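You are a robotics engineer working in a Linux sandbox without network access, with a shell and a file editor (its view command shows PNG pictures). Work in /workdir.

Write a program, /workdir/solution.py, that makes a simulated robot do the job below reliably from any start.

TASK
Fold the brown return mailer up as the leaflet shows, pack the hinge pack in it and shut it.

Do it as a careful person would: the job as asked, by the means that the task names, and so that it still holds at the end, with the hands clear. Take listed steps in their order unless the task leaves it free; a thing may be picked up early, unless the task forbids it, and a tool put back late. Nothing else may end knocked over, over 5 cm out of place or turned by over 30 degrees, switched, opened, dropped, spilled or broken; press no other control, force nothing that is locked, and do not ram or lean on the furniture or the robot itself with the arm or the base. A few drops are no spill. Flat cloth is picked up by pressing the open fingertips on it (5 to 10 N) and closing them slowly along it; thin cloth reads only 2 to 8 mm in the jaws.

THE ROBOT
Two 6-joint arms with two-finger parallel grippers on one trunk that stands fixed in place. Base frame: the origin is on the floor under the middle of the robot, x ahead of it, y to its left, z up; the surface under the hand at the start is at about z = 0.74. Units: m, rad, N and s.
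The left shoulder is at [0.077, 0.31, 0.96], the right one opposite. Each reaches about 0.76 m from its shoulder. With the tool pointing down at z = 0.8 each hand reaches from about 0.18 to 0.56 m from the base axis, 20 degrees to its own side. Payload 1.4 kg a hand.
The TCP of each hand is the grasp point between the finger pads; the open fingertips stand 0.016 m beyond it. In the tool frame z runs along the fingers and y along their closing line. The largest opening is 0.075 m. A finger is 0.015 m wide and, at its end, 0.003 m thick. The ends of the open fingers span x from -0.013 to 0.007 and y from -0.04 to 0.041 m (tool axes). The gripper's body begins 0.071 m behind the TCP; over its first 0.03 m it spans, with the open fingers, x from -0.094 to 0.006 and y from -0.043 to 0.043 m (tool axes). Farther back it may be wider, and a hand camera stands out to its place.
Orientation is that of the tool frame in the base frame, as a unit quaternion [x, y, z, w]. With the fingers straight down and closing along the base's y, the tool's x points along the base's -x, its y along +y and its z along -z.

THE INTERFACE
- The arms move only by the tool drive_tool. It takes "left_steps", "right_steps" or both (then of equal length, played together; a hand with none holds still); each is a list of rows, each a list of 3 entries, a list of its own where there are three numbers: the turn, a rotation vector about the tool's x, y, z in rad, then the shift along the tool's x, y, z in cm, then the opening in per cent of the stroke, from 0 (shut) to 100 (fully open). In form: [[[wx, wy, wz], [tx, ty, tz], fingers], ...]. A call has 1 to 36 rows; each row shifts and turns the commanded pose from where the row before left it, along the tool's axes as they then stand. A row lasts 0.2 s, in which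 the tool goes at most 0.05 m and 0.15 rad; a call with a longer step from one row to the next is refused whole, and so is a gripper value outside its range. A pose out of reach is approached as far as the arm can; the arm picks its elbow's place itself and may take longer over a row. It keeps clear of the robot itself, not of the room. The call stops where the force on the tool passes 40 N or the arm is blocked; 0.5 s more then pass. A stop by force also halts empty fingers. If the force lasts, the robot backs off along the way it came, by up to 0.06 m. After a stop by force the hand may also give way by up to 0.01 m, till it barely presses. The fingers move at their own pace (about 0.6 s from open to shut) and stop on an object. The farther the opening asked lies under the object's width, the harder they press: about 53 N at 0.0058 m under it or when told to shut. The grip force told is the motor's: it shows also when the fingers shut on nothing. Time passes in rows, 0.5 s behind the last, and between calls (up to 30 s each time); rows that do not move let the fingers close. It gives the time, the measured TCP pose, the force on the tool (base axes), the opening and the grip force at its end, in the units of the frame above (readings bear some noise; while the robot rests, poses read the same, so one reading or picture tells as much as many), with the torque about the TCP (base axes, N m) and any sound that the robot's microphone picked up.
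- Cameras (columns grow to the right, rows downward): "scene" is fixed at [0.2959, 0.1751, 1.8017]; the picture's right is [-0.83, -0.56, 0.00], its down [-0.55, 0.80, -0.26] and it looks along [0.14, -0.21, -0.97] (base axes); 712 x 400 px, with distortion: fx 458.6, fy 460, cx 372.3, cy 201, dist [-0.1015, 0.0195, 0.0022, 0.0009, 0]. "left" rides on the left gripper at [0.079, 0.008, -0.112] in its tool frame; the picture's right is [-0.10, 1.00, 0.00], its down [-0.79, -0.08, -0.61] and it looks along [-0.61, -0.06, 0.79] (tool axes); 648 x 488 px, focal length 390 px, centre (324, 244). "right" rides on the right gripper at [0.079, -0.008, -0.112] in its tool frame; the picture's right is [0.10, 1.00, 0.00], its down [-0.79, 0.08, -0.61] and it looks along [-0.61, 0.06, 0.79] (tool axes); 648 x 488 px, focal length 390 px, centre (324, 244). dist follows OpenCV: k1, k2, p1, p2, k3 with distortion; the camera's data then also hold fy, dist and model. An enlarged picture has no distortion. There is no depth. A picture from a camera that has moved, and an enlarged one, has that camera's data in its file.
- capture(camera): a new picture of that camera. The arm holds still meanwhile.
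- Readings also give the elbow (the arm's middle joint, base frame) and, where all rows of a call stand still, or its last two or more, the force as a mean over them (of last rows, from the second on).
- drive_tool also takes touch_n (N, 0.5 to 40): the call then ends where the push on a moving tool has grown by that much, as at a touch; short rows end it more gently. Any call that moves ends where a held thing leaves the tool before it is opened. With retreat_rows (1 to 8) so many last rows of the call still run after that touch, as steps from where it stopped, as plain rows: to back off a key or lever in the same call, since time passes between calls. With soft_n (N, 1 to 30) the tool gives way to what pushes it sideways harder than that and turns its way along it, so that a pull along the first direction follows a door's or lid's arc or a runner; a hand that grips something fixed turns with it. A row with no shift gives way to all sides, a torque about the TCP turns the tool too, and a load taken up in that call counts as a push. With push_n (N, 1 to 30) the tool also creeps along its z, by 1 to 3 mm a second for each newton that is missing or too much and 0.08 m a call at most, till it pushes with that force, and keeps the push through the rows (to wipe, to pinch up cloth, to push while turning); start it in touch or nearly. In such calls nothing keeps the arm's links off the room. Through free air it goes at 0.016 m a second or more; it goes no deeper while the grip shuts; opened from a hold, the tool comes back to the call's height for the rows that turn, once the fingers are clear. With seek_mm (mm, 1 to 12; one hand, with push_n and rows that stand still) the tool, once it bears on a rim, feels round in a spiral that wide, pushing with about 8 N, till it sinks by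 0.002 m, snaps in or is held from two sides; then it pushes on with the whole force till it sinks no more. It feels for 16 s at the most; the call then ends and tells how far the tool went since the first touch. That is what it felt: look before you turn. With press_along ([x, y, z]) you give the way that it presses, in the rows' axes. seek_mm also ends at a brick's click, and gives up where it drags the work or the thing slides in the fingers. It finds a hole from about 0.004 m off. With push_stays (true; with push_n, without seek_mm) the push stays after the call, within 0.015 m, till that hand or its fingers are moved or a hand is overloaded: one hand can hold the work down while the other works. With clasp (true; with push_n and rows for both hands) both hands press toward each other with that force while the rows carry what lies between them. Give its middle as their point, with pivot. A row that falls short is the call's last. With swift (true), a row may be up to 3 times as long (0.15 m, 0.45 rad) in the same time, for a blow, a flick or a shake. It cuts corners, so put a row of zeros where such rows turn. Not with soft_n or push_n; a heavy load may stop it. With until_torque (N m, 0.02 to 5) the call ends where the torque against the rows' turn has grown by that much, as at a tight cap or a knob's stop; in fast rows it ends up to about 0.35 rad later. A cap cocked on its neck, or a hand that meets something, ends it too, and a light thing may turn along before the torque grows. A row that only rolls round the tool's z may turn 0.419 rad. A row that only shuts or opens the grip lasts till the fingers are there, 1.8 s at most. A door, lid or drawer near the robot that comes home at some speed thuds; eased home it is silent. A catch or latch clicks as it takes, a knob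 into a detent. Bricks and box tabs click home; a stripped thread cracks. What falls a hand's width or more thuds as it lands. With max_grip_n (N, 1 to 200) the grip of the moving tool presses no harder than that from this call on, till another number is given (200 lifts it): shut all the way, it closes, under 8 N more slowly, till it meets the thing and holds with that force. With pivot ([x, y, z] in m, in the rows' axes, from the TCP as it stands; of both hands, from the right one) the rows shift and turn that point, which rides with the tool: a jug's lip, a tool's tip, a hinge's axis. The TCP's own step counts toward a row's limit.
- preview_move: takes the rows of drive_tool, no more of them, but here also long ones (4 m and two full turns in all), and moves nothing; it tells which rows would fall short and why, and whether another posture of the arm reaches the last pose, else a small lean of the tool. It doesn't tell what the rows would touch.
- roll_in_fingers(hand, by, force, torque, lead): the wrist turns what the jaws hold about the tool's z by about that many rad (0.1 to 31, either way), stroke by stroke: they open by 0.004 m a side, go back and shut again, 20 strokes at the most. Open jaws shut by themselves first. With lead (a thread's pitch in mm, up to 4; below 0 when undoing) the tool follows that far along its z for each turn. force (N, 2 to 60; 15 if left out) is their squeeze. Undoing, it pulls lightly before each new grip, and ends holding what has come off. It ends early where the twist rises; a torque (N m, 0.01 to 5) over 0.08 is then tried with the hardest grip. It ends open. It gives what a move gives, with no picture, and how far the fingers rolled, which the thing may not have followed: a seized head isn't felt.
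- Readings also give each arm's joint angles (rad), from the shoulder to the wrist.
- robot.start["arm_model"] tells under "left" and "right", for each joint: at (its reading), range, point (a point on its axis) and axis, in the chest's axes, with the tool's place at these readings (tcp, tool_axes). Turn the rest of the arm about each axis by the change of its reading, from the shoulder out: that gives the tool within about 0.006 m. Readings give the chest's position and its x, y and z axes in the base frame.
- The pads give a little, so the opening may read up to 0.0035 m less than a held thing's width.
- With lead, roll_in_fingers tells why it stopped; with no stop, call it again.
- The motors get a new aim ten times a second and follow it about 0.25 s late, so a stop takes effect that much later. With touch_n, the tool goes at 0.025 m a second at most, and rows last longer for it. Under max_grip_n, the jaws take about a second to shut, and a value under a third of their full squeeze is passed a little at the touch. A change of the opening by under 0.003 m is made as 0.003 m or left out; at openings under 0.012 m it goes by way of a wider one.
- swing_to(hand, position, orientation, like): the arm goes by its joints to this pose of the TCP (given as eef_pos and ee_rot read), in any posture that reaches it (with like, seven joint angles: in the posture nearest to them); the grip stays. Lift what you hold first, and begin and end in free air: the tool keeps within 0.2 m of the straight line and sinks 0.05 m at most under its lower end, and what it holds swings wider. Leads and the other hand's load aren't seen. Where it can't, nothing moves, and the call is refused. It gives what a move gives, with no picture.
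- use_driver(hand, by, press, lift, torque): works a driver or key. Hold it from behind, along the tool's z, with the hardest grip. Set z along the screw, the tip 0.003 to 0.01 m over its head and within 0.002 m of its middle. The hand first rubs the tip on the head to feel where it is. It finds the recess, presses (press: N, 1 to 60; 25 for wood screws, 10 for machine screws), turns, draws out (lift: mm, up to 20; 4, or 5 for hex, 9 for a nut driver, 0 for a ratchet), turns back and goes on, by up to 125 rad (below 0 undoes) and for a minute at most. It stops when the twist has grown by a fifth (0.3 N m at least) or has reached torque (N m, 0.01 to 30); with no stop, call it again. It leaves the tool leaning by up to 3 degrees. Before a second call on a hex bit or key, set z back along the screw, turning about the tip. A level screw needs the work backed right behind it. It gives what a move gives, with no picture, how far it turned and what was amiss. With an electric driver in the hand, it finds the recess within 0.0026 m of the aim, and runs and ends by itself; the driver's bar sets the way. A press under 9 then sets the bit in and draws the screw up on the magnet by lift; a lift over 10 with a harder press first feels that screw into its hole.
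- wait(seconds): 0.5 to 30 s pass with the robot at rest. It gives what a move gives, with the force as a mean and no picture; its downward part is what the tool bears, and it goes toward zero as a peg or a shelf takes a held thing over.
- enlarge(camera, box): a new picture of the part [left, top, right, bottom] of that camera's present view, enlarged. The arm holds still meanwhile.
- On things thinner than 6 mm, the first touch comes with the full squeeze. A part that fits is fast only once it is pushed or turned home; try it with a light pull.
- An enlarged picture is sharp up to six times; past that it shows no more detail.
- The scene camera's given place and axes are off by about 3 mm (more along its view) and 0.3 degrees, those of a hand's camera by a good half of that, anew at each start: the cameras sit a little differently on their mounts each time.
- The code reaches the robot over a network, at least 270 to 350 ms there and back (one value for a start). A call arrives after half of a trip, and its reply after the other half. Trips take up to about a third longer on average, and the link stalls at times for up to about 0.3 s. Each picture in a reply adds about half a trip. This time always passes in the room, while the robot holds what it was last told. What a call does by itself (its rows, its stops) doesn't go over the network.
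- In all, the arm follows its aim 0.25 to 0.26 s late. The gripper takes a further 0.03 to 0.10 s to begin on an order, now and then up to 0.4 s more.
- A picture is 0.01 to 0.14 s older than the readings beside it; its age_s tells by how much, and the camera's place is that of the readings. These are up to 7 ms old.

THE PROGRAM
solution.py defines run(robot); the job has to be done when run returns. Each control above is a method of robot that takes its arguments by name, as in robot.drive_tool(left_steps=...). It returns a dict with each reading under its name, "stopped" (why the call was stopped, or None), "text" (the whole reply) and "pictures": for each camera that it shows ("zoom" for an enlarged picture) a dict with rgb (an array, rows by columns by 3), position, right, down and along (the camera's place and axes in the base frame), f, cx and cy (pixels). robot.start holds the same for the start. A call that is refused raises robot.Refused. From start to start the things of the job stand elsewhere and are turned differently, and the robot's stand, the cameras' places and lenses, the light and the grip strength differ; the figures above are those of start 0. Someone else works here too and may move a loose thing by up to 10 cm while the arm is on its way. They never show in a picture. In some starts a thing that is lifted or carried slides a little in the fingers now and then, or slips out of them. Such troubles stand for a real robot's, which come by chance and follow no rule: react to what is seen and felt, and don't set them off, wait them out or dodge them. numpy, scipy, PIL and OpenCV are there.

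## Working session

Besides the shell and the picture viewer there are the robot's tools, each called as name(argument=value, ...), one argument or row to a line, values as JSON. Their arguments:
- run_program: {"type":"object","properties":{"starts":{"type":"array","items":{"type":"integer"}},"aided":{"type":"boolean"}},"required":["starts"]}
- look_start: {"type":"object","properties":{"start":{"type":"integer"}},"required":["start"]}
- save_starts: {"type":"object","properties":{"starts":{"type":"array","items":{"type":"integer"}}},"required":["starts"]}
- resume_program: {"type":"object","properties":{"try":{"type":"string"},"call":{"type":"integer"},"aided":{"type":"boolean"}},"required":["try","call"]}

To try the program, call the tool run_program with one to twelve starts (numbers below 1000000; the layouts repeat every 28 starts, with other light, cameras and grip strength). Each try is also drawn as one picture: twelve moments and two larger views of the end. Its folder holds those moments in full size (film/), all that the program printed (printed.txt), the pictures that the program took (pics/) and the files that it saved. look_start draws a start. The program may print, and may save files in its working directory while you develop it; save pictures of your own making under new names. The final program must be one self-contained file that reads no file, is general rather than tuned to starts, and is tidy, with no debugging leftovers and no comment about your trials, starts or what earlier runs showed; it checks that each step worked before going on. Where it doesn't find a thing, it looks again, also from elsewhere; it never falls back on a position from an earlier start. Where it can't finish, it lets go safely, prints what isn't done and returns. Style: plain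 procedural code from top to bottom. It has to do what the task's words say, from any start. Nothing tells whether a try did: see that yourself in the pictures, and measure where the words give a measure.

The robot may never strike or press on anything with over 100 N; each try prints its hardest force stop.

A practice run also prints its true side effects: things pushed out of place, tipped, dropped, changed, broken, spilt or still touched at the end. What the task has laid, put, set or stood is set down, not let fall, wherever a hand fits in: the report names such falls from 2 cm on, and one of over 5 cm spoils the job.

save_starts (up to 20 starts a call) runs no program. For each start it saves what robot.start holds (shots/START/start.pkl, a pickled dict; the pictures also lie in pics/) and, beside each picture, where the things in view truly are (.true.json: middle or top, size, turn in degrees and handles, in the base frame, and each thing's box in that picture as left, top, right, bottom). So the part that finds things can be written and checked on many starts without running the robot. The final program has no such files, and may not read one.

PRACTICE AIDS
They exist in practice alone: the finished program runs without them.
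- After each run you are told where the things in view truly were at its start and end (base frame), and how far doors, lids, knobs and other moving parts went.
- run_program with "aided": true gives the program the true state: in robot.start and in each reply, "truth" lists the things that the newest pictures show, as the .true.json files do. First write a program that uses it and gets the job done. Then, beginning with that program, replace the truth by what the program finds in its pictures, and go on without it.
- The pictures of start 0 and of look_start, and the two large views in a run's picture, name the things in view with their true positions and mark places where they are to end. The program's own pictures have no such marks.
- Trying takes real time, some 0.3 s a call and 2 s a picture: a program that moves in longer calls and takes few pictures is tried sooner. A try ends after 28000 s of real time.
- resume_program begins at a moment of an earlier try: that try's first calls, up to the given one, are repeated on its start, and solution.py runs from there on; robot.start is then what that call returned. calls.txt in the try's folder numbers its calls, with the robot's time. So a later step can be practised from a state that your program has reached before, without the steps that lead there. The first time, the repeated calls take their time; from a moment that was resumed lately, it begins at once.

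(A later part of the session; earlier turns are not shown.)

```bash
cd /workdir; w/S 080_start69 283 312; echo; w/S 080_start72 684 712
```

```text
[283] seat_tabs l(-92 -17 10) f(16 10 -16) c18 g18 r(59 -62 23) f(-2 2 -14) c14 g2 B=83 |397 -60 y-90 P536,277,753,y-90,t0 !! heard: click, click
[284] let_go l(-91 -16 14) f(7 5 -2) c2 g43 r(59 -62 23) f(-2 1 -14) c12 g2 LIW=102 |398 -61 742 y-91 P536,277,753,y-90,t0
[285] withdraw l(-77 -41 63) f(3 2 2) c3 g43 r(59 -62 23) f(-2 3 -14) c14 g2 LIW=102 |398 -61 742 y-91 P536,277,753,y-90,t0
[286] park l(-459 -124 178) f(-1 3 3) c5 g43 r(59 -62 23) f(-2 1 -14) c14 g2 LIW=102 |398 -61 742 y-91 P536,277,753,y-90,t0
[288] let_go r(59 -62 24) f(-1 0 -1) c1 g27 LIW=102 |398 -61 y-91 P536,277,753,y-90,t0
[289] withdraw r(92 -65 71) f(1 1 2) c2 g27 LIW=102 |398 -61 y-91 P536,277,753,y-90,t0
[290] park r(341 -113 178) f(1 2 3) c4 g27 |398 -61 y-91 P536,277,753,y-90,t0
== STEP 4 fold the right ears and side wall after call 291
  SEEN at 418 -67 y-96 err 18.1 -0.8 y-4.5 sh0.85 n141 lid=19 // 
[293] come_to l(-53 -52 27) f(3 3 -1) c7 g34 LIW=102 |395 -60 y-90 P536,277,753,y-90,t0
[294] trace l(-51 -54 24) f(2 2 -1) c3 g34 LIW=102 |394 -60 y-89 P536,277,753,y-90,t0
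[295] pinch l(-52 -54 23) f(1 -1 -1) c3 g0 LIW=102 |394 -60 y-89 P536,277,753,y-90,t0
== TROUBLE fold the right ears and side wall : the card isn't in the jaws @ close_end bring_to take_front pinch check_card
[296] let_go l(-52 -53 23) f(1 1 0) c1 g25 LIW=102 |394 -60 y-89 P536,277,753,y-90,t0
[297] withdraw l(-84 -52 71) f(-2 -2 1) c2 g25 LIW=102 |394 -60 y-89 P536,277,753,y-90,t0
[298] park l(-450 -175 179) f(1 -2 -0) c2 g25 |394 -60 y-89 P536,277,753,y-90,t0
  SEEN at 415 -65 y-94 err 18.9 -0.4 y-5.0 sh0.86 n146 lid=20 // 
[301] come_to l(-52 -55 25) f(2 4 -1) c5 g34 LIW=102 |390 -59 y-87 P536,277,753,y-90,t0
[302] trace l(-52 -54 24) f(3 6 -1) c4 g34 LIW=102 |390 -59 y-87 P536,277,753,y-90,t0
[303] pinch l(-51 -54 24) f(0 1 -1) c1 g0 LIW=102 |390 -59 y-87 P536,277,753,y-90,t0
== TROUBLE fold the right ears and side wall : the card isn't in the jaws @ close_end bring_to take_front pinch check_card
[304] let_go l(-51 -54 24) f(-0 -0 0) c1 g25 LIW=102 |390 -59 y-87 P536,277,753,y-90,t0
[305] withdraw l(-82 -51 71) f(-1 -1 2) c2 g25 LIW=102 |390 -59 y-87 P536,277,753,y-90,t0
[306] park l(-454 -160 178) f(1 -0 2) c2 g25 |390 -59 y-87 P536,277,753,y-90,t0
  SEEN at 412 -64 y-92 err 19.6 0.0 y-4.9 sh0.87 n145 lid=19 // 
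[309] come_to l(-53 -55 26) f(3 5 -1) c4 g34 LIW=102 |387 -59 y-86 P536,277,753,y-90,t0
[310] trace l(-52 -55 24) f(5 7 -1) c2 g34 LIW=102 |387 -59 y-86 P536,277,753,y-90,t0
[311] pinch l(-51 -54 23) f(1 1 -1) c2 g0 LIW=102 |387 -59 y-86 P536,277,753,y-90,t0
== TROUBLE fold the right ears and side wall : the card isn't in the jaws @ close_end bring_to take_front pinch check_card
[312] let_go l(-51 -54 23) f(-0 -0 -0) c0 g25 LIW=102 |387 -59 y-86 P536,277,753,y-90,t0

[684] withdraw l(-77 56 215) f(-1 2 3) c3 g27 LIW=102 RLW=84 |413 4 y-89 P416,-2,756,y-88,t0
[685] park l(-396 -123 179) f(0 -4 -0) c4 g27 LIW=102 RLW=84 |413 4 y-89 P416,-2,756,y-88,t0
[687] hand_views r(79 -75 245) f(1 -1 -1) c9 g0 RLW=84 |413 4 y-89 P416,-2,756,y-88,t0
[689] park r(404 -129 180) f(-1 -3 -1) c4 g0 LIW=102 RLW=84 |413 4 y-89 P416,-2,756,y-88,t0
  SEEN at 418 3 y-90 err -0.0 0.8 y-0.5 sh0.90 n226 lid=0 right wing=84 // LIW=102 RLW=84 
== STEP 7 fold the left wing after call 691
  SEEN at 446 3 y-88 err 28.1 1.0 y1.6 sh0.89 n103 lid=22 // LIW=102 RLW=84 
[693] come_to l(-53 -53 26) f(2 2 -1) c3 g34 LIW=102 |412 5 y-88 P414,-2,756,y-87,t0
[694] trace l(-52 -53 25) f(3 2 -1) c3 g34 LIW=102 |412 4 y-88 P414,-2,756,y-87,t0
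[695] pinch l(-51 -52 25) f(1 0 -1) c1 g0 LIW=102 |412 4 y-89 P415,-2,756,y-88,t0
== TROUBLE fold the left wing : the card isn't in the jaws @ fold_wing bring_to take_front pinch check_card
[696] let_go l(-51 -51 25) f(0 -0 0) c1 g25 LIW=102 |412 4 y-89 P414,-3,756,y-88,t0
[697] withdraw l(-80 -52 75) f(-2 -3 1) c2 g25 LIW=102 RLW=84 |412 4 y-89 P414,-3,756,y-88,t0
[698] park l(-402 -140 178) f(-0 -0 2) c5 g25 LIW=102 RLW=84 |412 4 y-89 P414,-3,756,y-88,t0
  SEEN at 445 3 y-87 err 27.9 0.8 y2.3 sh0.89 n106 lid=22 // LIW=102 RLW=84 
[701] come_to l(-53 -52 26) f(1 -1 -1) c2 g34 LIW=102 |412 4 y-88 P414,-2,756,y-87,t0
[702] trace l(-51 -52 26) f(1 0 -2) c4 g34 LIW=102 |412 4 y-88 P414,-2,756,y-87,t0
[703] trace l(-51 -51 25) f(2 0 -2) c2 g34 LIW=102 |411 4 y-88 P413,-2,756,y-87,t0
[704] trace l(-51 -52 25) f(3 3 -1) c3 g34 LIW=102 |411 4 y-88 P413,-2,756,y-87,t0
[705] pinch l(-52 -54 24) f(2 2 -2) c1 g0 LIW=102 |410 4 y-87 P412,-3,756,y-86,t0
== TROUBLE fold the left wing : the card isn't in the jaws @ fold_wing bring_to take_front pinch check_card
[706] let_go l(-51 -53 24) f(1 1 0) c0 g25 LIW=102 |410 4 y-87 P412,-3,756,y-86,t0
[707] withdraw l(-81 -54 74) f(-2 -2 1) c3 g25 LIW=102 RLW=84 |410 4 y-87 P412,-3,756,y-86,t0
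[708] park l(-403 -135 177) f(-2 1 3) c3 g25 LIW=102 RLW=84 |410 4 y-87 P412,-3,756,y-86,t0
  SEEN at 442 3 y-86 err 26.7 0.8 y1.1 sh0.87 n104 lid=22 // LIW=102 RLW=84 
[711] come_to l(-53 -53 27) f(1 0 -2) c2 g34 LIW=102 |409 4 y-87 P411,-3,756,y-86,t0
[712] trace l(-51 -52 25) f(2 1 -2) c2 g34 LIW=102 |409 4 y-87 P411,-3,756,y-86,t0
```

```bash
cd /workdir; w/S 080_start63 206 300 | cut -c1-170
```

```text
  SEEN at 409 -22 y-117 err -1.3 -0.7 y0.1 sh0.95 n133 back=71 front=66 // B=70 
[208] come_to l(-51 -65 23) f(0 2 -2) c4 g34 B=70 F=62 |399 -20 742 y-117 P528,272,753,y-90,t0
[209] trace l(-52 -64 21) f(1 -1 -1) c1 g34 B=70 F=62 |399 -20 742 y-117 P528,272,753,y-90,t0
[210] pinch l(-52 -62 22) f(1 -0 -1) c1 g2 B=70 F=65 |400 -21 742 y-117 P528,272,753,y-90,t0
[211] carry l(16 -62 23) f(4 5 -4) c3 g2 B=70 F=66 |398 -58 744 y-90 t2 P528,272,753,y-90,t0
[212] let_go l(-47 -66 23) f(1 0 0) c1 g27 B=70 F=66 |398 -58 y-90 P528,272,753,y-90,t0
[213] withdraw l(-77 -85 72) f(-3 -1 1) c4 g27 B=70 F=66 |398 -58 y-90 P528,272,753,y-90,t0
[214] park l(-454 -124 180) f(-2 5 2) c5 g27 F=66 |398 -58 y-90 P528,272,753,y-90,t0
  SEEN at 409 -61 y-90 err -0.6 -1.1 y-0.4 sh0.94 n154 back=71 front=68 // F=66 
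[217] come_to r(53 -63 23) f(-2 2 -2) c2 g34 B=70 F=66 |398 -58 y-90 P528,272,753,y-90,t0
[218] pinch r(52 -62 22) f(1 -0 0) c2 g2 B=70 F=68 |398 -58 742 y-90 P528,272,753,y-90,t0
[219] hold_by_front r(55 -56 22) f(0 1 -12) c12 g2 B=70 |397 -58 y-90 P528,272,753,y-90,t0
  SEEN at 409 -60 y-90 err 0.3 -0.7 y-0.5 sh1.00 n134 back=71 front=88 // B=70 
[221] come_to l(-128 95 22) f(-0 -5 -1) c12 g0 r(55 -56 22) f(0 1 -12) c11 g2 B=70 |397 -58 y-90 P528,272,753,y-90,t0
[222] trace l(-128 98 19) f(2 3 -0) c2 g0 r(55 -56 22) f(0 0 -12) c10 g2 B=70 |397 -58 y-90 P528,272,753,y-90,t0
[223] trace l(-126 95 20) f(3 13 -0) c8 g0 r(55 -56 22) f(0 1 -12) c11 g2 B=70 |397 -58 y-90 P528,272,753,y-90,t0
[224] trace l(-127 64 17) f(-0 -5 1) c4 g0 r(55 -56 22) f(0 1 -12) c12 g2 B=78 LBE=10 |397 -58 y-90 P528,272,753,y-90,t0
[225] trace l(-127 52 20) f(-1 -8 1) c10 g0 r(55 -56 22) f(0 1 -12) c11 g2 B=86 LBE=19 |397 -57 742 y-90 P528,272,753,y-90,t0
[226] trace l(-125 40 20) f(-1 -10 2) c5 g0 r(55 -56 22) f(0 0 -12) c12 g2 B=86 LBE=36 |397 -57 y-90 P528,272,753,y-90,t0
[227] trace l(-121 28 21) f(2 -0 1) c8 g0 r(55 -56 22) f(0 1 -12) c11 g2 B=86 LBE=52 |397 -57 y-90 P528,272,753,y-90,t0
[228] trace l(-113 23 20) f(1 -3 1) c4 g0 r(55 -56 22) f(0 1 -12) c12 g2 B=86 LBE=65 |397 -57 y-90 P528,272,753,y-90,t0
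[229] trace l(-105 21 20) f(1 -3 2) c5 g0 r(55 -56 22) f(0 1 -12) c11 g2 B=85 LBE=76 |397 -57 y-90 P528,272,753,y-90,t0
[230] trace l(-96 20 23) f(0 -4 2) c3 g0 r(55 -56 22) f(0 1 -12) c11 g2 B=82 |397 -57 y-90 P528,272,753,y-90,t0
[231] trace l(-88 21 25) f(1 -1 2) c3 g0 r(55 -56 22) f(0 1 -12) c11 g2 B=80 |397 -57 y-90 P528,272,753,y-90,t0
[232] trace l(-79 25 27) f(2 0 1) c4 g0 r(55 -56 22) f(0 1 -12) c11 g2 B=77 LBE=112 |397 -57 y-90 P528,272,753,y-90,t0
[233] trace l(-73 28 28) f(5 3 -1) c7 g0 r(55 -56 22) f(-0 2 -12) c10 g2 B=74 LBE=122 |397 -57 y-90 P528,272,753,y-90,t0
[234] trace l(-65 33 26) f(4 4 -1) c6 g0 r(55 -56 22) f(0 1 -12) c11 g2 B=73 LBE=137 |397 -57 y-90 P528,272,753,y-90,t0
[235] trace l(-63 39 24) f(4 4 -2) c4 g0 r(55 -56 22) f(0 1 -12) c11 g2 B=71 LBE=147 |397 -57 y-90 P528,272,753,y-90,t0
[236] trace l(-60 36 21) f(3 3 -2) c4 g0 r(55 -56 22) f(0 1 -12) c11 g2 B=71 LBE=147 |397 -57 y-90 P528,272,753,y-90,t0
[237] trace l(-59 34 21) f(2 2 -2) c2 g0 r(55 -56 22) f(0 1 -12) c11 g2 B=71 LBE=147 |397 -57 y-90 P528,272,753,y-90,t0
[238] fold_ear l(-59 34 21) f(2 2 -2) c2 g0 r(55 -56 22) f(0 1 -12) c11 g2 B=71 LBE=147 |397 -57 y-90 P528,272,753,y-90,t0
[239] fold_ear l(-111 23 21) f(0 1 -0) c7 g0 r(55 -56 22) f(0 1 -12) c10 g2 B=71 |397 -57 y-90 P528,272,753,y-90,t0
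[240] fold_ear l(-141 23 76) f(-2 -4 3) c3 g0 r(55 -56 22) f(0 1 -12) c11 g2 B=71 |397 -57 y-90 P528,272,753,y-90,t0
[241] come_to l(-128 -72 21) f(2 -2 -1) c3 g0 r(55 -56 22) f(-0 2 -12) c10 g2 B=71 |397 -57 y-90 P528,272,753,y-90,t0
[242] trace l(-127 -72 20) f(2 0 0) c1 g0 r(55 -56 22) f(0 1 -12) c12 g2 B=71 |397 -57 y-90 P528,272,753,y-90,t0
[243] trace l(-127 -73 19) f(0 -0 1) c1 g0 r(55 -56 22) f(0 1 -12) c11 g2 B=71 |397 -57 y-90 P528,272,753,y-90,t0
[244] trace l(-126 -61 20) f(0 1 1) c4 g0 r(55 -56 22) f(0 1 -12) c11 g2 B=71 LFE=4 |397 -57 y-90 P528,272,753,y-90,t0
[245] trace l(-125 -53 21) f(1 3 -0) c3 g0 r(55 -56 22) f(0 1 -12) c11 g2 B=71 LFE=15 |397 -57 y-90 P528,272,753,y-90,t0
[246] trace l(-128 -42 18) f(1 2 -1) c4 g0 r(55 -56 22) f(0 1 -12) c10 g2 B=71 LFE=26 |397 -57 y-90 P528,272,753,y-90,t0
[247] trace l(-121 -31 22) f(2 4 -1) c3 g0 r(55 -56 22) f(0 1 -12) c10 g2 B=71 LFE=45 |397 -57 y-90 P528,272,753,y-90,t0
[248] trace l(-112 -22 24) f(2 3 -0) c4 g0 r(55 -56 22) f(0 1 -12) c11 g2 B=71 LFE=64 |397 -57 y-90 P528,272,753,y-90,t0
[249] trace l(-105 -19 24) f(2 1 -1) c4 g0 r(55 -56 22) f(-0 2 -12) c10 g2 B=71 LFE=74 |397 -57 y-90 P528,272,753,y-90,t0
[250] trace l(-98 -18 21) f(2 0 -1) c4 g0 r(55 -56 22) f(0 1 -12) c10 g2 B=71 |397 -57 y-90 P528,272,753,y-90,t0
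[251] trace l(-89 -19 20) f(1 -0 -1) c2 g0 r(55 -55 22) f(-0 2 -12) c11 g2 B=71 |397 -57 y-90 P528,272,753,y-90,t0
[252] trace l(-80 -21 19) f(3 1 -0) c5 g0 r(55 -56 22) f(-0 2 -12) c11 g2 B=71 LFE=118 |397 -57 y-90 P528,272,753,y-90,t0
[253] trace l(-73 -28 18) f(3 2 -0) c4 g0 r(55 -56 22) f(0 1 -12) c10 g2 B=71 LFE=136 |397 -58 y-90 P528,272,753,y-90,t0
[254] trace l(-67 -35 17) f(0 -2 -0) c4 g0 r(55 -56 22) f(0 1 -12) c11 g2 B=71 LFE=155 |397 -58 y-90 P528,272,753,y-90,t0
[255] trace l(-64 -42 16) f(1 -0 -1) c5 g0 r(55 -56 22) f(0 1 -12) c11 g2 B=71 LFE=171 |397 -57 y-90 P528,272,753,y-90,t0
[256] trace l(-61 -39 18) f(-0 -4 -0) c4 g0 r(55 -56 22) f(0 1 -12) c11 g2 B=71 LFE=166 |397 -57 y-90 P528,272,753,y-90,t0
[257] trace l(-59 -36 18) f(-0 -3 1) c2 g0 r(55 -56 22) f(-0 2 -12) c11 g2 B=71 LFE=162 |397 -57 y-90 P528,272,753,y-90,t0
[258] fold_ear l(-59 -36 18) f(0 -2 0) c1 g0 r(55 -56 22) f(-0 2 -12) c10 g2 B=71 LFE=162 |397 -57 y-90 P528,272,753,y-90,t0
[259] fold_ear l(-111 -24 18) f(-1 -4 1) c4 g0 r(55 -56 22) f(-0 2 -12) c12 g2 B=71 |397 -57 y-90 P528,272,753,y-90,t0
[260] fold_ear l(-141 -23 80) f(-1 0 0) c3 g0 r(55 -56 22) f(0 1 -12) c12 g2 B=71 |397 -57 y-90 P528,272,753,y-90,t0
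[261] right_back l(-109 117 115) f(1 6 -0) c2 g0 r(55 -56 22) f(-0 2 -12) c9 g2 B=71 |397 -57 y-90 P528,272,753,y-90,t0
[262] right_back l(-110 47 113) f(0 -5 2) c3 g0 r(55 -56 22) f(0 1 -12) c11 g2 B=93 LLW=8 Lid=4 |397 -57 743 y-90 t2 P528,272,753,y-90,t0
[263] right_back l(-161 89 113) f(-0 3 -0) c1 g0 r(55 -56 22) f(-0 2 -12) c12 g2 B=83 |397 -57 y-90 P528,272,753,y-90,t0
[264] roll_side l(-161 89 113) f(-1 5 -0) c2 g0 r(54 -65 59) f(-1 -3 3) c4 g2 B=80 F=50 |394 -59 764 y-90 t15 P528,272,753,y-90,t0
[265] come_to l(-222 -23 8) f(-1 4 -2) c3 g0 r(54 -65 58) f(-1 -3 3) c2 g2 B=80 F=49 |393 -59 763 y-90 t15 P528,272,753,y-90,t0
[266] trace l(-222 -18 10) f(-1 3 -1) c3 g0 r(54 -65 58) f(-1 -3 3) c3 g2 B=80 F=49 |393 -59 763 y-90 t15 P528,272,753,y-90,t0
[267] trace l(-221 -19 10) f(-2 4 -1) c1 g0 r(54 -65 58) f(-1 -3 3) c2 g2 B=80 F=49 |393 -59 763 y-90 t15 P528,272,753,y-90,t0
[268] roll_side l(-184 -12 13) f(1 -1 3) c3 g0 r(58 -66 58) f(-2 1 2) c2 g2 B=80 F=49 LOW=4 |394 -65 762 y-91 t15 P528,272,753,y-90,t0
[269] roll_side l(-184 -12 13) f(1 0 2) c2 g0 r(60 -60 23) f(-2 4 -14) c12 g2 B=78 LIW=6 LOW=10 LWT=6 |392 -65 y-92 P528,272,753,y-90,t0
[270] trace l(-174 -8 43) f(4 -4 2) c4 g0 r(60 -60 23) f(-2 4 -14) c13 g2 B=78 LIW=8 LOW=21 LWT=9 |393 -65 y-92 P528,272,753,y-90,t0
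[271] trace l(-164 -7 58) f(3 -3 2) c4 g0 r(60 -60 23) f(-2 4 -14) c14 g2 B=78 LIW=8 LOW=32 LWT=9 |393 -65 y-92 P528,272,753,y-90,t0
[272] trace l(-153 -7 70) f(2 -2 1) c3 g0 r(60 -60 23) f(-2 4 -14) c13 g2 B=78 LIW=7 LOW=42 LWT=8 |393 -65 y-92 P528,272,753,y-90,t0
[273] trace l(-142 -8 77) f(2 0 2) c1 g8 r(60 -60 23) f(-2 4 -14) c14 g2 B=78 LIW=7 LOW=54 LWT=8 |393 -65 y-92 P528,272,753,y-90,t0
[274] trace l(-128 -7 80) f(1 -4 3) c2 g15 r(60 -60 23) f(-2 4 -14) c13 g2 B=78 LIW=6 LOW=64 LWT=7 |393 -65 y-92 P528,272,753,y-90,t0
[275] trace l(-118 -9 78) f(2 -1 2) c2 g28 r(60 -60 23) f(-2 4 -14) c13 g2 B=78 LIW=6 LOW=73 LWT=7 |393 -65 y-92 P528,272,753,y-90,t0
[276] trace l(-105 -8 77) f(2 2 -2) c6 g40 r(60 -60 23) f(-2 4 -14) c14 g2 B=78 LIW=6 LWT=7 |393 -65 y-92 P528,272,753,y-90,t0
[277] trace l(-99 -9 71) f(1 1 1) c2 g45 r(60 -60 23) f(-2 4 -14) c15 g2 B=78 LIW=6 LWT=6 |393 -65 y-92 P528,272,753,y-90,t0
[278] trace l(-95 -6 73) f(3 2 -0) c2 g50 r(60 -60 23) f(-2 4 -14) c13 g2 B=78 LIW=7 LWT=9 |393 -65 y-92 P528,272,753,y-90,t0
[279] trace l(-88 -6 68) f(3 2 1) c2 g53 r(60 -60 23) f(-2 4 -14) c14 g2 B=78 LIW=13 LWT=19 |393 -65 y-92 P528,272,753,y-90,t0
[280] trace l(-82 -7 64) f(3 1 1) c2 g56 r(60 -60 23) f(-2 4 -14) c14 g2 B=78 LIW=13 LWT=33 |393 -65 y-92 P528,272,753,y-90,t0
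[281] trace l(-77 -7 58) f(3 -0 -0) c2 g56 r(60 -60 23) f(-2 4 -14) c14 g2 B=78 LIW=13 LWT=47 |393 -65 y-92 P528,272,753,y-90,t0
[282] trace l(-72 -6 55) f(3 0 -2) c2 g59 r(60 -60 23) f(-2 4 -14) c14 g2 B=78 LIW=12 LWT=58 |393 -65 y-92 P528,272,753,y-90,t0
[283] trace l(-69 -6 47) f(5 4 -2) c8 g59 r(60 -60 23) f(-2 4 -14) c14 g2 B=79 LIW=16 LWT=68 |393 -65 y-92 P528,272,753,y-90,t0
[284] trace l(-67 -6 41) f(4 1 -4) c5 g56 r(60 -60 23) f(-2 4 -14) c12 g2 B=79 LIW=23 LWT=72 |393 -65 y-92 P528,272,753,y-90,t0
[285] trace l(-66 -5 36) f(6 5 -5) c3 g52 r(60 -60 23) f(-2 4 -14) c14 g2 B=80 LIW=33 LWT=74 |393 -65 y-92 P528,272,753,y-90,t0
[286] trace l(-69 -6 26) f(2 2 -4) c2 g48 r(60 -60 23) f(-2 4 -14) c14 g2 B=80 LIW=55 LWT=71 |393 -65 y-92 P528,272,753,y-90,t0
[287] trace l(-72 -7 20) f(1 1 -3) c4 g40 r(60 -60 23) f(-2 4 -14) c12 g2 B=80 LIW=69 LWT=71 |393 -65 y-92 P528,272,753,y-90,t0
[288] trace l(-77 -9 16) f(0 -0 -3) c3 g37 r(60 -60 23) f(-2 4 -14) c13 g2 B=80 LWT=70 |393 -65 y-92 P528,272,753,y-90,t0
[289] trace l(-80 -9 14) f(2 2 -3) c2 g32 r(60 -60 23) f(-2 4 -14) c15 g2 B=80 LWT=70 |393 -65 y-92 P528,272,753,y-90,t0
[290] trace l(-82 -9 12) f(0 0 -2) c2 g25 r(60 -60 23) f(-2 4 -14) c12 g2 B=80 LWT=69 |392 -65 y-92 P528,272,753,y-90,t0
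[291] seat_tabs l(-90 -13 12) f(7 7 1) c2 g8 r(58 -61 23) f(-1 2 -14) c14 g2 B=81 LIW=110 LWT=70 |390 -61 742 y-91 P528,272,753,y-90,t0
[292] seat_tabs l(-90 -16 10) f(3 1 -15) c15 g9 r(58 -61 23) f(-1 1 -14) c13 g2 B=82 LIW=110 LWT=70 |390 -61 y-90 P528,272,753,y-90,t0
[293] seat_tabs l(-93 -17 10) f(5 3 -15) c15 g10 r(58 -61 23) f(-1 1 -14) c13 g2 B=82 LIW=108 LWT=72 |390 -61 y-91 P528,272,753,y-90,t0
[294] seat_tabs l(-94 -17 10) f(8 4 -16) c17 g14 r(58 -61 23) f(-1 1 -14) c14 g2 B=82 LIW=107 LWT=73 |390 -61 y-91 P528,272,753,y-90,t0
[295] seat_tabs l(-95 -18 10) f(12 6 -16) c17 g18 r(58 -61 23) f(-1 1 -14) c13 g2 B=82 LIW=106 LWT=74 |390 -61 y-91 P528,272,753,y-90,t0
[296] seat_tabs l(-96 -18 9) f(10 4 -16) c16 g23 r(58 -61 23) f(-1 1 -14) c14 g2 B=82 LIW=106 LWT=74 |390 -61 y-91 P528,272,753,y-90,t0
== TROUBLE fold the left ears and side wall : the side wall's tabs don't click @ close_end seat_tabs
[297] let_go l(-104 -16 15) f(1 0 -2) c3 g48 r(58 -61 23) f(-1 1 -14) c14 g2 B=83 LIW=107 LWT=72 |391 -61 y-91 P528,272,753,y-90,t0
[298] withdraw l(-100 -35 40) f(30 9 11) c2 g48 r(58 -61 23) f(-1 1 -14) c13 g2 B=83 LIW=107 LWT=72 |391 -61 742 y-91 P528,272,753,y-90,t0 !! left hand out of reach, appr
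[299] let_go l(-100 -35 40) f(0 0 0) c2 g48 r(58 -61 23) f(-0 0 0) c12 g2 B=83 LIW=107 LWT=72 |391 -61 742 y-91 P528,272,753,y-90,t0 !! right hand out of reach, approache
  weak fit sh0.64 n66 [1.7 1.1]
  weak fit sh0.29 n22 [2.8 4.8]
== TROUBLE fold the left ears and side wall : the mailer doesn't look as it should @ close_end bring_to wrapped_ look
```

```bash
cd /workdir; for d in runs/07[5-9]* runs/080*; do echo "# $d $(grep -E 'overbend_back' $d/log.txt | grep -oE ' B=[0-9]+' | tr -d '\n')  rb $(grep -E '^\[[0-9]+\] right_back' $d/log.txt | grep -oE ' B=[0-9]+' | tr -d '\n')"; grep -E '^\[[0-9]+\] seat_tabs.* l\(-[89]' $d/log.txt | awk 'NR==1{print} {l=$0} END{if(NR>1)print l}' | sed -E 's/seat_tabs<close_end//; s/ r\([^)]*\) f\([^)]*\) c[0-9]+ g[0-9]+//; s/\|.*P[0-9,]*y-?[0-9]*,t[0-9]*//' ; done 2>/dev/null | cut -c1-170
```

```text
# runs/075_start0  B=45 B=46 B=58 B=64 B=72 B=75 B=87 B=99 B=111 B=118 B=123 B=130 B=134 B=137 B=139 B=142 B=144 B=147 B=87 B=87 B=87  rb  B=72 B=93 B=87 B=76 B=93 B=87 B
# runs/075_start1  B=45 B=46 B=59 B=65 B=70 B=77 B=87 B=93 B=108 B=115 B=121 B=126 B=130 B=136 B=138 B=140 B=142 B=144 B=86 B=85 B=85  rb  B=71 B=93 B=86 B=74 B=92 B=86
[340]  l(-90 -10 15) f(3 5 -0) c4 g8 B=86 F=90 LBE=90 LFE=90 LIW=109 LOW=90 LWT=71 RBE=-7 
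[343]  l(-93 -15 11) f(4 1 -15) c15 g14 B=86 F=90 LBE=90 LFE=90 LIW=99 LOW=90 LWT=81 RBE=-7  !! heard: click, click
# runs/075_start2  B=47 B=47 B=61 B=68 B=74 B=82 B=93 B=105 B=110 B=116 B=123 B=127 B=134 B=136 B=139 B=141 B=143 B=146 B=88 B=86 B=86  rb 
# runs/076_start0  B=46 B=47 B=57 B=62 B=71 B=77 B=87 B=98 B=109 B=117 B=124 B=129 B=134 B=137 B=139 B=142 B=144 B=146 B=88 B=86 B=86  rb  B=72 B=93 B=87
[256]  l(-86 -9 15) f(2 4 1) c3 g9 B=86 F=90 LBE=90 LFE=90 LIW=108 LOW=90 LWT=72 RBE=-9 
[259]  l(-89 -14 12) f(4 1 -15) c17 g14 B=86 F=90 LBE=90 LFE=90 LIW=100 LOW=90 LWT=81 RBE=-9  !! heard: click, click
# runs/076_start2  B=48 B=48 B=59 B=65 B=73 B=80 B=90 B=101 B=110 B=117 B=123 B=127 B=134 B=136 B=138 B=141 B=142 B=145 B=88 B=85 B=85  rb  B=72 B=93 B=86
[302]  l(-89 -11 13) f(2 2 0) c8 g8 B=85 F=89 LBE=90 LFE=90 LIW=108 LOW=90 LWT=72 RBE=-7 
[305]  l(-91 -17 10) f(-4 -4 -15) c16 g14 B=85 F=89 LBE=90 LFE=90 LIW=100 LOW=90 LWT=81 RBE=-7  !! heard: click, click
# runs/076_start4  B=45 B=46 B=58 B=60 B=70 B=77 B=85 B=97 B=111 B=118 B=124 B=127 B=135 B=137 B=140 B=142 B=144 B=147 B=88 B=87 B=87  rb  B=72 B=92 B=87
[298]  l(-89 -11 15) f(9 7 0) c4 g9 B=86 F=90 LBE=90 LFE=90 LIW=109 LOW=90 LWT=71 RBE=-11 
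[301]  l(-91 -17 10) f(22 14 -15) c13 g13 B=86 F=90 LBE=90 LFE=90 LIW=100 LOW=90 LWT=80 RBE=-11  !! heard: click, click
# runs/076_start8  B=44 B=48 B=60 B=64 B=70 B=81 B=87 B=95 B=109 B=116 B=121 B=126 B=133 B=136 B=139 B=141 B=143 B=145 B=86 B=86 B=86  rb  B=72 B=92 B=86
[276]  l(-88 -11 15) f(6 5 0) c4 g8 B=85 F=90 LBE=90 LFE=90 LIW=107 LOW=90 LWT=73 RBE=-8 
[278]  l(-90 -16 11) f(2 1 -14) c15 g10 B=85 F=89 LBE=90 LFE=90 LIW=101 LOW=90 LWT=79 RBE=-8  !! heard: click, click
# runs/077_start2   rb 
# runs/078_start2   rb 
# runs/079_start35  B=49 B=49 B=59 B=67 B=74 B=81 B=89 B=101 B=110 B=115 B=123 B=128 B=131 B=136 B=138 B=141 B=143 B=146 B=87 B=86 B=86  rb 
# runs/079_start36  B=47 B=47 B=58 B=62 B=68 B=78 B=85 B=93 B=106 B=114 B=120 B=126 B=131 B=136 B=138 B=140 B=142 B=144 B=85 B=85 B=85  rb  B=72 B=93 B=85
[272]  l(-88 -11 14) f(3 3 1) c2 g8 B=84 F=90 LBE=90 LFE=90 LIW=110 LOW=90 LWT=70 RBE=-6 
[275]  l(-91 -15 9) f(4 2 -15) c16 g15 B=85 F=90 LBE=90 LFE=90 LIW=100 LOW=90 LWT=81 RBE=-6  !! heard: click, click
# runs/079_start38  B=46 B=48 B=59 B=64 B=73 B=80 B=88 B=102 B=112 B=118 B=124 B=130 B=134 B=137 B=140 B=142 B=144 B=147 B=90 B=87 B=87  rb  B=73 B=93 B=87
[277]  l(-87 -7 18) f(2 1 -1) c5 g9 B=86 F=89 LBE=90 LFE=90 LIW=108 LOW=90 LWT=72 RBE=-11 
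[280]  l(-89 -12 13) f(9 6 -15) c15 g13 B=86 F=89 LBE=90 LFE=90 LIW=100 LOW=90 LWT=81 RBE=-11  !! heard: click, click
# runs/079_start41   rb 
# runs/079_start44  B=46 B=47 B=60 B=65 B=73 B=80 B=89 B=105 B=114 B=121 B=126 B=133 B=135 B=137 B=140 B=142 B=145 B=149 B=90 B=88 B=88  rb 
# runs/080_start63  B=48 B=55 B=58 B=62 B=71 B=80 B=88 B=95 B=106 B=115 B=121 B=128 B=135 B=137 B=139 B=140 B=141 B=83 B=83 B=83  rb  B=71 B=93 B=83
[291]  l(-90 -13 12) f(7 7 1) c2 g8 B=81 F=89 LBE=90 LFE=90 LIW=110 LOW=90 LWT=70 
[296]  l(-96 -18 9) f(10 4 -16) c16 g23 B=82 F=90 LBE=90 LFE=90 LIW=106 LOW=90 LWT=74 
# runs/080_start64  B=45 B=57 B=61 B=65 B=67 B=73 B=85 B=93 B=100 B=108 B=117 B=122 B=130 B=136 B=136 B=138 B=138 B=81 B=81 B=81  rb  B=69 B=93 B=81
[274]  l(-90 -11 16) f(5 5 -1) c2 g8 B=78 F=90 LBE=90 LFE=90 LIW=123 LOW=90 LWT=56 
[279]  l(-95 -16 11) f(44 26 -13) c14 g22 B=81 F=90 LBE=90 LFE=90 LIW=118 LOW=90 LWT=62 
# runs/080_start69  B=46 B=55 B=60 B=62 B=70 B=78 B=86 B=94 B=106 B=116 B=123 B=127 B=135 B=137 B=139 B=141 B=142 B=84 B=84 B=84  rb  B=71 B=92 B=84
[279]  l(-87 -11 13) f(3 3 1) c3 g8 B=82 F=90 LBE=90 LFE=90 LIW=109 LOW=90 LWT=71 
[283]  l(-92 -17 10) f(16 10 -16) c18 g18 B=83 F=89 LBE=90 LFE=90 LIW=101 LOW=90 LWT=79  !! heard: click, click
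# runs/080_start72  B=46 B=55 B=59 B=63 B=69 B=79 B=87 B=94 B=102 B=114 B=121 B=127 B=134 B=136 B=138 B=140 B=142 B=83 B=83 B=83  rb  B=71 B=93 B=83
[517]  l(-88 -10 14) f(8 6 1) c3 g9 B=82 F=90 LBE=90 LFE=90 LIW=109 LOW=90 LWT=71 
[520]  l(-92 -15 11) f(4 1 -15) c18 g14 B=83 F=90 LBE=90 LFE=90 LIW=101 LOW=90 LWT=80  !! heard: click, click
```

```bash
cd /workdir; cat w/src/b_see.py
```

```text
# ---------------------------------------------------------------- the things' shapes

def mailer_panels():
    """For each panel: its parent, a point and the direction of its crease, and its outline in the flat blank."""
    panels = {"base": (None, None, None, [(-93, -54), (93, -54), (93, 54), (-93, 54)]),
              "front": ("base", (0, -54), (-1, 0), [(-90.5, -54), (-90.5, -107), (90.5, -107), (90.5, -54)]),
              "back": ("base", (0, 54), (1, 0), [(-90.5, 54), (90.5, 54), (90.5, 107), (-90.5, 107)]),
              "lid": ("back", (0, 107.1), (1, 0), [(-83, 107), (83, 107), (83, 212), (-83, 212)]),
              "flap": ("lid", (0, 211.5), (1, 0), [(-78, 212), (78, 212), (78, 239), (72, 254), (56, 260.6),
                                                   (-56, 260.6), (-72, 254), (-78, 239)])}
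    ear = [(90.5, 57), (138, 57), (140.5, 60), (140.5, 88), (116, 103), (90.5, 105)]
    wing = [(83, 110.5), (96, 114), (108, 124), (119, 139), (127, 153.5), (127, 191), (83, 206)]
    for hand, side in SIDE.items():
        for name, parent, x, outline in (
                ("front ear", "front", 90, [(x, -y) for x, y in ear]), ("back ear", "back", 90, ear), ("wing", "lid", 82, wing),
                ("outer", "base", 93.3, [(93.3, -55.8), (146.3, -55.8), (146.3, 55.8), (93.3, 55.8)]),
                ("top", hand + " outer", 146.3, [(146.3, -51.5), (153.3, -51.3), (153.3, 51.3), (146.3, 51.5)]),
                ("inner", hand + " top", 153.3, [(153.3, -51.3), (205.2, -48.6), (205.2, 48.6), (153.3, 51.3)])):
            panels[hand + " " + name] = parent, (-side * x, 0), (0, side), [(-side * x, y) for x, y in outline]
    return panels


MAILER = SimpleNamespace(panels=mailer_panels(), thickness=CARD)
PACK = SimpleNamespace(panels={"pack": (None, None, None, [(-50, -26), (50, -26), (50, 26), (-50, 26)])}, thickness=0.026)


def placed(shape, x, y, yaw):
    return SimpleNamespace(shape=shape, origin=vec(x, y, TABLE), axes=turn(UP, yaw), angles={})


def yaw_of(thing):
    return azimuth(thing.axes[:, 0])


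def spot(thing, x, y, z=0.0):
    """The place of a point given in mm in a thing's frame."""
    return thing.origin + thing.axes @ vec(x, y, z) / 1000


def corners(thing):
    """The corners of each panel, on both of its faces."""
    frames, found = {}, {}
    for name, (parent, point, axis, outline) in thing.shape.panels.items():
        R, p = frames.get(parent, (thing.axes, thing.origin))
        if name in thing.angles:
            hinge, Q = vec(*point, CARD * 500) / 1000, turn(vec(*axis, 0), thing.angles[name])
            R, p = R @ Q, p + R @ (hinge - Q @ hinge)
        frames[name] = R, p
        found[name] = p + vec(*[(x / 1000, y / 1000, z) for z in (0, thing.shape.thickness) for x, y in outline]) @ R.T
    return found


def raised_card(box):
    """Points all over those parts of the mailer that stand up from the table."""
    faces = [points[:len(points) // 2] for points in corners(box).values()] if box else []
    points = vec(*[a + (b - a) * t for face in faces for a, b in product(face, face) for t in (0.1, 0.3, 0.5)]).reshape(-1, 3)
    return points[points[:, 2] > TABLE + 0.02]


def nudged(thing, change, loose=()):
    """A copy of a thing, shifted (m), turned (rad) and with its loose creases bent (degrees) by a list of numbers."""
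    angles = {**thing.angles, **{name: thing.angles.get(name, 0) + more for name, more in zip(loose, change[6:])}}
    return SimpleNamespace(shape=thing.shape, origin=thing.origin + change[:3], axes=rot(change[3:6]) @ thing.axes, angles=angles)


# ---------------------------------------------------------------- seeing

def view_of(bot, camera, picture):
    """A picture's redness and yellowness, which tell card, wood and grey apart in any light, and where it was taken from."""
    logs = np.log(cv2.GaussianBlur(picture["rgb"].astype(np.float32), (0, 0), 1.0) + 4)
    view = SimpleNamespace(camera=camera, red=logs[..., 0] - logs[..., 1], yellow=logs[..., 0] - logs[..., 2], burnt=logs[..., 0] > np.log(255),
                           f=picture["f"], centre=vec(picture["cx"], picture["cy"]), place=vec(*picture["position"]),
                           axes=np.stack([picture["right"], picture["down"], picture["along"]], 1))
    if camera in SIDE:
        p, R = read_pose(bot, camera)
        view.joints, view.place, view.axes = joints(bot, camera), R.T @ (view.place - p), R.T @ view.axes
    return view


def lens(view, offset, mount):
    """A view's calibrated projection: from places to pixels and depths."""
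    p, R = true_pose(view.camera, view.joints, offset[view.camera]) if view.camera in SIDE else (np.zeros(3), np.eye(3))
    place, axes = p + R @ (view.place + mount[view.camera][:3]), R @ rot(mount[view.camera][3:]) @ view.axes

    def project(points):
        seen = (points - place) @ axes
        return view.centre + view.f * seen[..., :2] / np.maximum(seen[..., 2:], 0.01), seen[..., 2]
    return project


def scene_view(bot, centre, radius):
    """An enlarged picture of what lies within a radius of a place."""
    pixel, depth = lens(bot.scene, bot.offset, bot.mount)(centre)
    low, high = (np.clip(pixel + sign * radius * bot.scene.f / depth, 0, bot.scene.red.shape[::-1]) for sign in (-1, 1))
    return view_of(bot, "scene", bot.robot.enlarge(camera="scene", box=[int(n) for n in (*low, *high)])["pictures"]["zoom"])


def hand_view(bot, hand):
    return view_of(bot, hand, bot.robot.capture(camera=hand)["pictures"][hand])


def sampled(image, pixels):
    return map_coordinates(image, [pixels[..., 1] - 0.5, pixels[..., 0] - 0.5], order=1, cval=np.nan)


def main_tint(red, yellow):
    """Redness and yellowness of what most of some pixels show."""
    near = np.abs(yellow - np.nanpercentile(yellow, 55)) < 0.06
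    return np.median(red[near]), np.median(yellow[near])


def silhouette(view, project, thing):
    """The pixels that a thing covers, and each panel's outline as numbers of its corners."""
    mask, outlines, first = np.zeros(view.red.shape, np.uint8), [], 0
    for points in corners(thing).values():
        pixels, depth = project(points)
        if depth.min() > 0.02:
            hull = cv2.convexHull(pixels.astype(np.float32), returnPoints=False)[:, 0]
            cv2.fillConvexPoly(mask, np.int32((pixels[hull] - 0.5) * 16), 1, shift=4)
            outlines.append(first + hull)
        first += len(points)
    return mask, outlines


def likeness(view, mask, shape):
    """For each pixel 1 where it has the shape's colour, 0 on the table, and no number on anything else."""
    away = cv2.distanceTransform(1 - mask, cv2.DIST_L2, 3)
    around = (away > 6) & (away < 70)
    if min(around.sum(), mask.sum()) < 100:
        return np.full(mask.shape, np.nan)
    red, yellow = main_tint(view.red[around], view.yellow[around])
    if shape is PACK:
        return np.clip((yellow - view.yellow) / 0.2, 0, 1)
    if view.burnt[around].mean() > 0.3:
        red, yellow = main_tint(view.red[mask > 0], view.yellow[mask > 0]) - vec(0.06, 0.1)
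    foreign = ((view.yellow < yellow - 0.12) & ~view.burnt) | ((cv2.blur(view.red, (5, 5)) > red + 0.125) & (away > 8))
    return np.where(cv2.dilate(np.uint8(foreign), np.ones((5, 5))), np.nan, np.clip((view.red - red) / 0.056, -0.3, 1.5))


def find_edges(view, project, thing, reach):
    """Looks for the thing's silhouette within some metres of where it should be; shadows and the floor may veil it."""
    mask, outlines = silhouette(view, project, thing)
    points = np.concatenate(list(corners(thing).values()))
    pixels, depth = project(points)
    samples = [(a, b, t) for hull in outlines for a, b in zip(hull, np.roll(hull, -1))
               for count in [int(min(np.linalg.norm(points[b] - points[a]) / 0.005, np.linalg.norm(pixels[b] - pixels[a]) / 4))]
               for t in (np.arange(count) + 0.5) / max(count, 1)]
    a, b, t = (np.array(column) for column in zip(*samples or [(0, 1, 0.5)]))
    at, deep = project(points[a] + (points[b] - points[a]) * t[:, None])
    normal = (pixels[b] - pixels[a])[:, ::-1] * vec(1, -1)
    normal /= np.linalg.norm(normal, axis=1, keepdims=True)
    across = lambda image, steps: sampled(image, at[:, None] + steps[:, None] * normal[:, None])
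    free = across(mask.astype(np.float32), vec(1.5, 3, 6)).sum(1) < 0.3
    span = max(3, int(reach * view.f / max(np.median(deep), 0.1)))
    steps = np.arange(-span - 4, span + 4.1, 0.5)
    profile = across(likeness(view, mask, thing.shape), steps)
    drop = sum(profile[:, 8 - k:len(steps) - 8 - k] - profile[:, 8 + k:len(steps) - 8 + k] for k in (2, 4, 6, 8)) / 4
    best = (np.nan_to_num(drop) - 0.15 * np.abs(steps[8:-8]) / span).argmax(1)
    hit = free & (np.nan_to_num(drop[np.arange(len(best)), best]) > 0.4)
    in_sight = free & np.isfinite(drop[:, 2 * span])
    veiled = in_sight & ~hit & (profile[:, 2 * span + 8:].min(1) > 0.5)
    return SimpleNamespace(a=a[hit], b=b[hit], t=t[hit, None], normal=normal[hit], pixels=(at + steps[8:-8][best, None] * normal)[hit],
                           expected=in_sight.sum() - 0.6 * veiled.sum())


def misfit(project, points, edges):
    """How many pixels a thing's outline lies off the edges that were found."""
    pixels = project(points[edges.a] + (points[edges.b] - points[edges.a]) * edges.t)[0]
    return ((pixels - edges.pixels) * edges.normal).sum(1)


def solve(residuals, x, spread, scale):
    """Robust least squares over numbers that are expected near zero; gives them and their uncertainty."""
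    for _ in range(5):
        r = residuals(x)
        J = np.stack([residuals(x + step) - r for step in np.diag(spread) * 0.01], 1) * 100
        weight = 0.15 / (1 + (r / scale) ** 2)
        covariance = np.linalg.inv(J.T * weight @ J + np.eye(len(x)))
        x = x - spread * (covariance @ (J.T @ (weight * r) + x / spread))
    return x, spread * np.sqrt(np.diag(covariance))


def fit(bot, views, thing, spread, loose=(), reach=0.02):
    """Fits a thing's pose and its loose creases to its silhouette in some views."""
    lenses = [lens(view, bot.offset, bot.mount) for view in views]
    change = np.zeros(len(spread))

    def residuals(change):
        points = np.concatenate(list(corners(nudged(thing, change, loose)).values()))
        return np.concatenate([misfit(project, points, found) for project, found in zip(lenses, edges)])

    for near in np.geomspace(reach, 0.003, 5):
        edges = [find_edges(view, project, nudged(thing, change, loose), near) for view, project in zip(views, lenses)]
        change, doubt = solve(residuals, change, spread, near * 350)
    agreeing = (np.abs(residuals(change)) < 4).sum()
    return SimpleNamespace(thing=nudged(thing, change, loose), doubt=doubt, edges=edges, agreeing=agreeing,
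                           share=agreeing / max(sum(found.expected for found in edges), 1))


def roughly(bot, views, thing, loose, far):
    """Shifts, turns and bends a thing, from near or far, till it covers the most of what has its colour."""
    lenses = [lens(view, bot.offset, bot.mount) for view in views]
    masks = lambda trial: [silhouette(view, project, trial)[0] for view, project in zip(views, lenses)]
    scores = [np.nan_to_num(np.clip(likeness(view, mask, thing.shape), 0, 1) - 0.5) for view, mask in zip(views, masks(thing))]
    covered = lambda trial: sum(score[mask > 0].sum() / score.size for score, mask in zip(scores, masks(trial)))
    if far:
        thing = max((nudged(thing, vec(x, y, 0, 0, 0, 10 * yaw)) for x, y, yaw in product(np.linspace(-0.1, 0.1, 9), repeat=3)), key=covered)
    steps = [step for step in np.diag(np.r_[0.004, 0.004, 0, 0, 0, 0.03, [4] * len(loose)]) if step.any()]
    for size in (4, 2, 1):
        for _ in range(25):
            best = max((nudged(thing, sign * size * step, loose) for step in steps for sign in (-1, 1)), key=covered)
            if covered(best) < covered(thing) + size * 5e-5:
                break
            thing = best
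    return thing


LYING = vec(0.03, 0.03, 1e-5, 1e-5, 1e-5, 0.2)
FLOATING = vec(0.03, 0.03, 0.02, 0.08, 0.08, 0.1)
CELL = 0.004
MAP_X, MAP_Y = np.arange(0.1, 0.86, CELL), np.arange(-0.66, 0.56, CELL)


def top_view(bot, view, height):
    """Maps of how much redder and yellower than the table a view shows a level plane."""
    places = np.stack(np.broadcast_arrays(MAP_X[:, None], MAP_Y, TABLE + height), -1)
    pixels, depth = lens(view, bot.offset, bot.mount)(places)
    red, yellow = (np.where(depth > 0.02, sampled(image, pixels), np.nan) for image in (view.red, view.yellow))
    middle = (np.abs(places[..., 0] - 0.52) < 0.2) & (np.abs(places[..., 1] + 0.12) < 0.35)
    tint = main_tint(red[middle], yellow[middle])
    return red - tint[0], yellow - tint[1]


def search(score, shape, band, yaws):
    """The pose at which a flat shape covers the most of a map's score, and a band round it the least."""
    half = int(np.abs([panel[3][i] for panel in shape.panels.values() for i in range(len(panel[3]))]).max() / 1000 / CELL * 1.15) + band
    padded, best = np.pad(np.float32(score), half), (-np.inf, None)
    for yaw in yaws:
        inside = np.zeros((2 * half + 1,) * 2, np.uint8)
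        for points in corners(placed(shape, 0, 0, yaw)).values():
            cv2.fillConvexPoly(inside, cv2.convexHull(np.int32(np.round(points[:, 1::-1] / CELL) + half)), 1)
        around = cv2.dilate(inside, np.ones((2 * band + 1,) * 2)) - inside
        _, value, _, (j, i) = cv2.minMaxLoc(cv2.matchTemplate(padded, np.float32(inside / inside.sum() - around / around.sum()), cv2.TM_CCORR))
        if value > best[0]:
            best = value, placed(shape, MAP_X[i], MAP_Y[j], yaw)
    return best


def is_wood(red, yellow):
    return (red > -0.055) & (red < 0.028) & (yellow > -0.13) & (yellow < 0.09)


def is_card(red, yellow):
    return (red >= 0.028) & (red < 0.09) & (yellow > 0.04)


def spot_blank(bot, view):
    red, yellow = top_view(bot, view, CARD)
    value, blank = search(1.0 * (red >= 0.028) - is_wood(red, yellow), MAILER, 5, range(0, 360, 4))
    return blank if value > 0.8 else None


def spot_pack(bot, view):
    """The pack is a patch of white with a blue stripe, with the table all round it."""
    red, yellow = top_view(bot, view, PACK.thickness * 0.8)
    blue = cv2.boxFilter(np.float32(yellow < -0.42), -1, (21, 21))
    score = np.where(yellow < -0.12, np.where(blue > 0.02, 1.0, 0.3), np.isnan(yellow) * 0.3)
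    value, pack = search(score, PACK, 5, range(0, 180, 6))
    return pack if value > 0.55 else None
```

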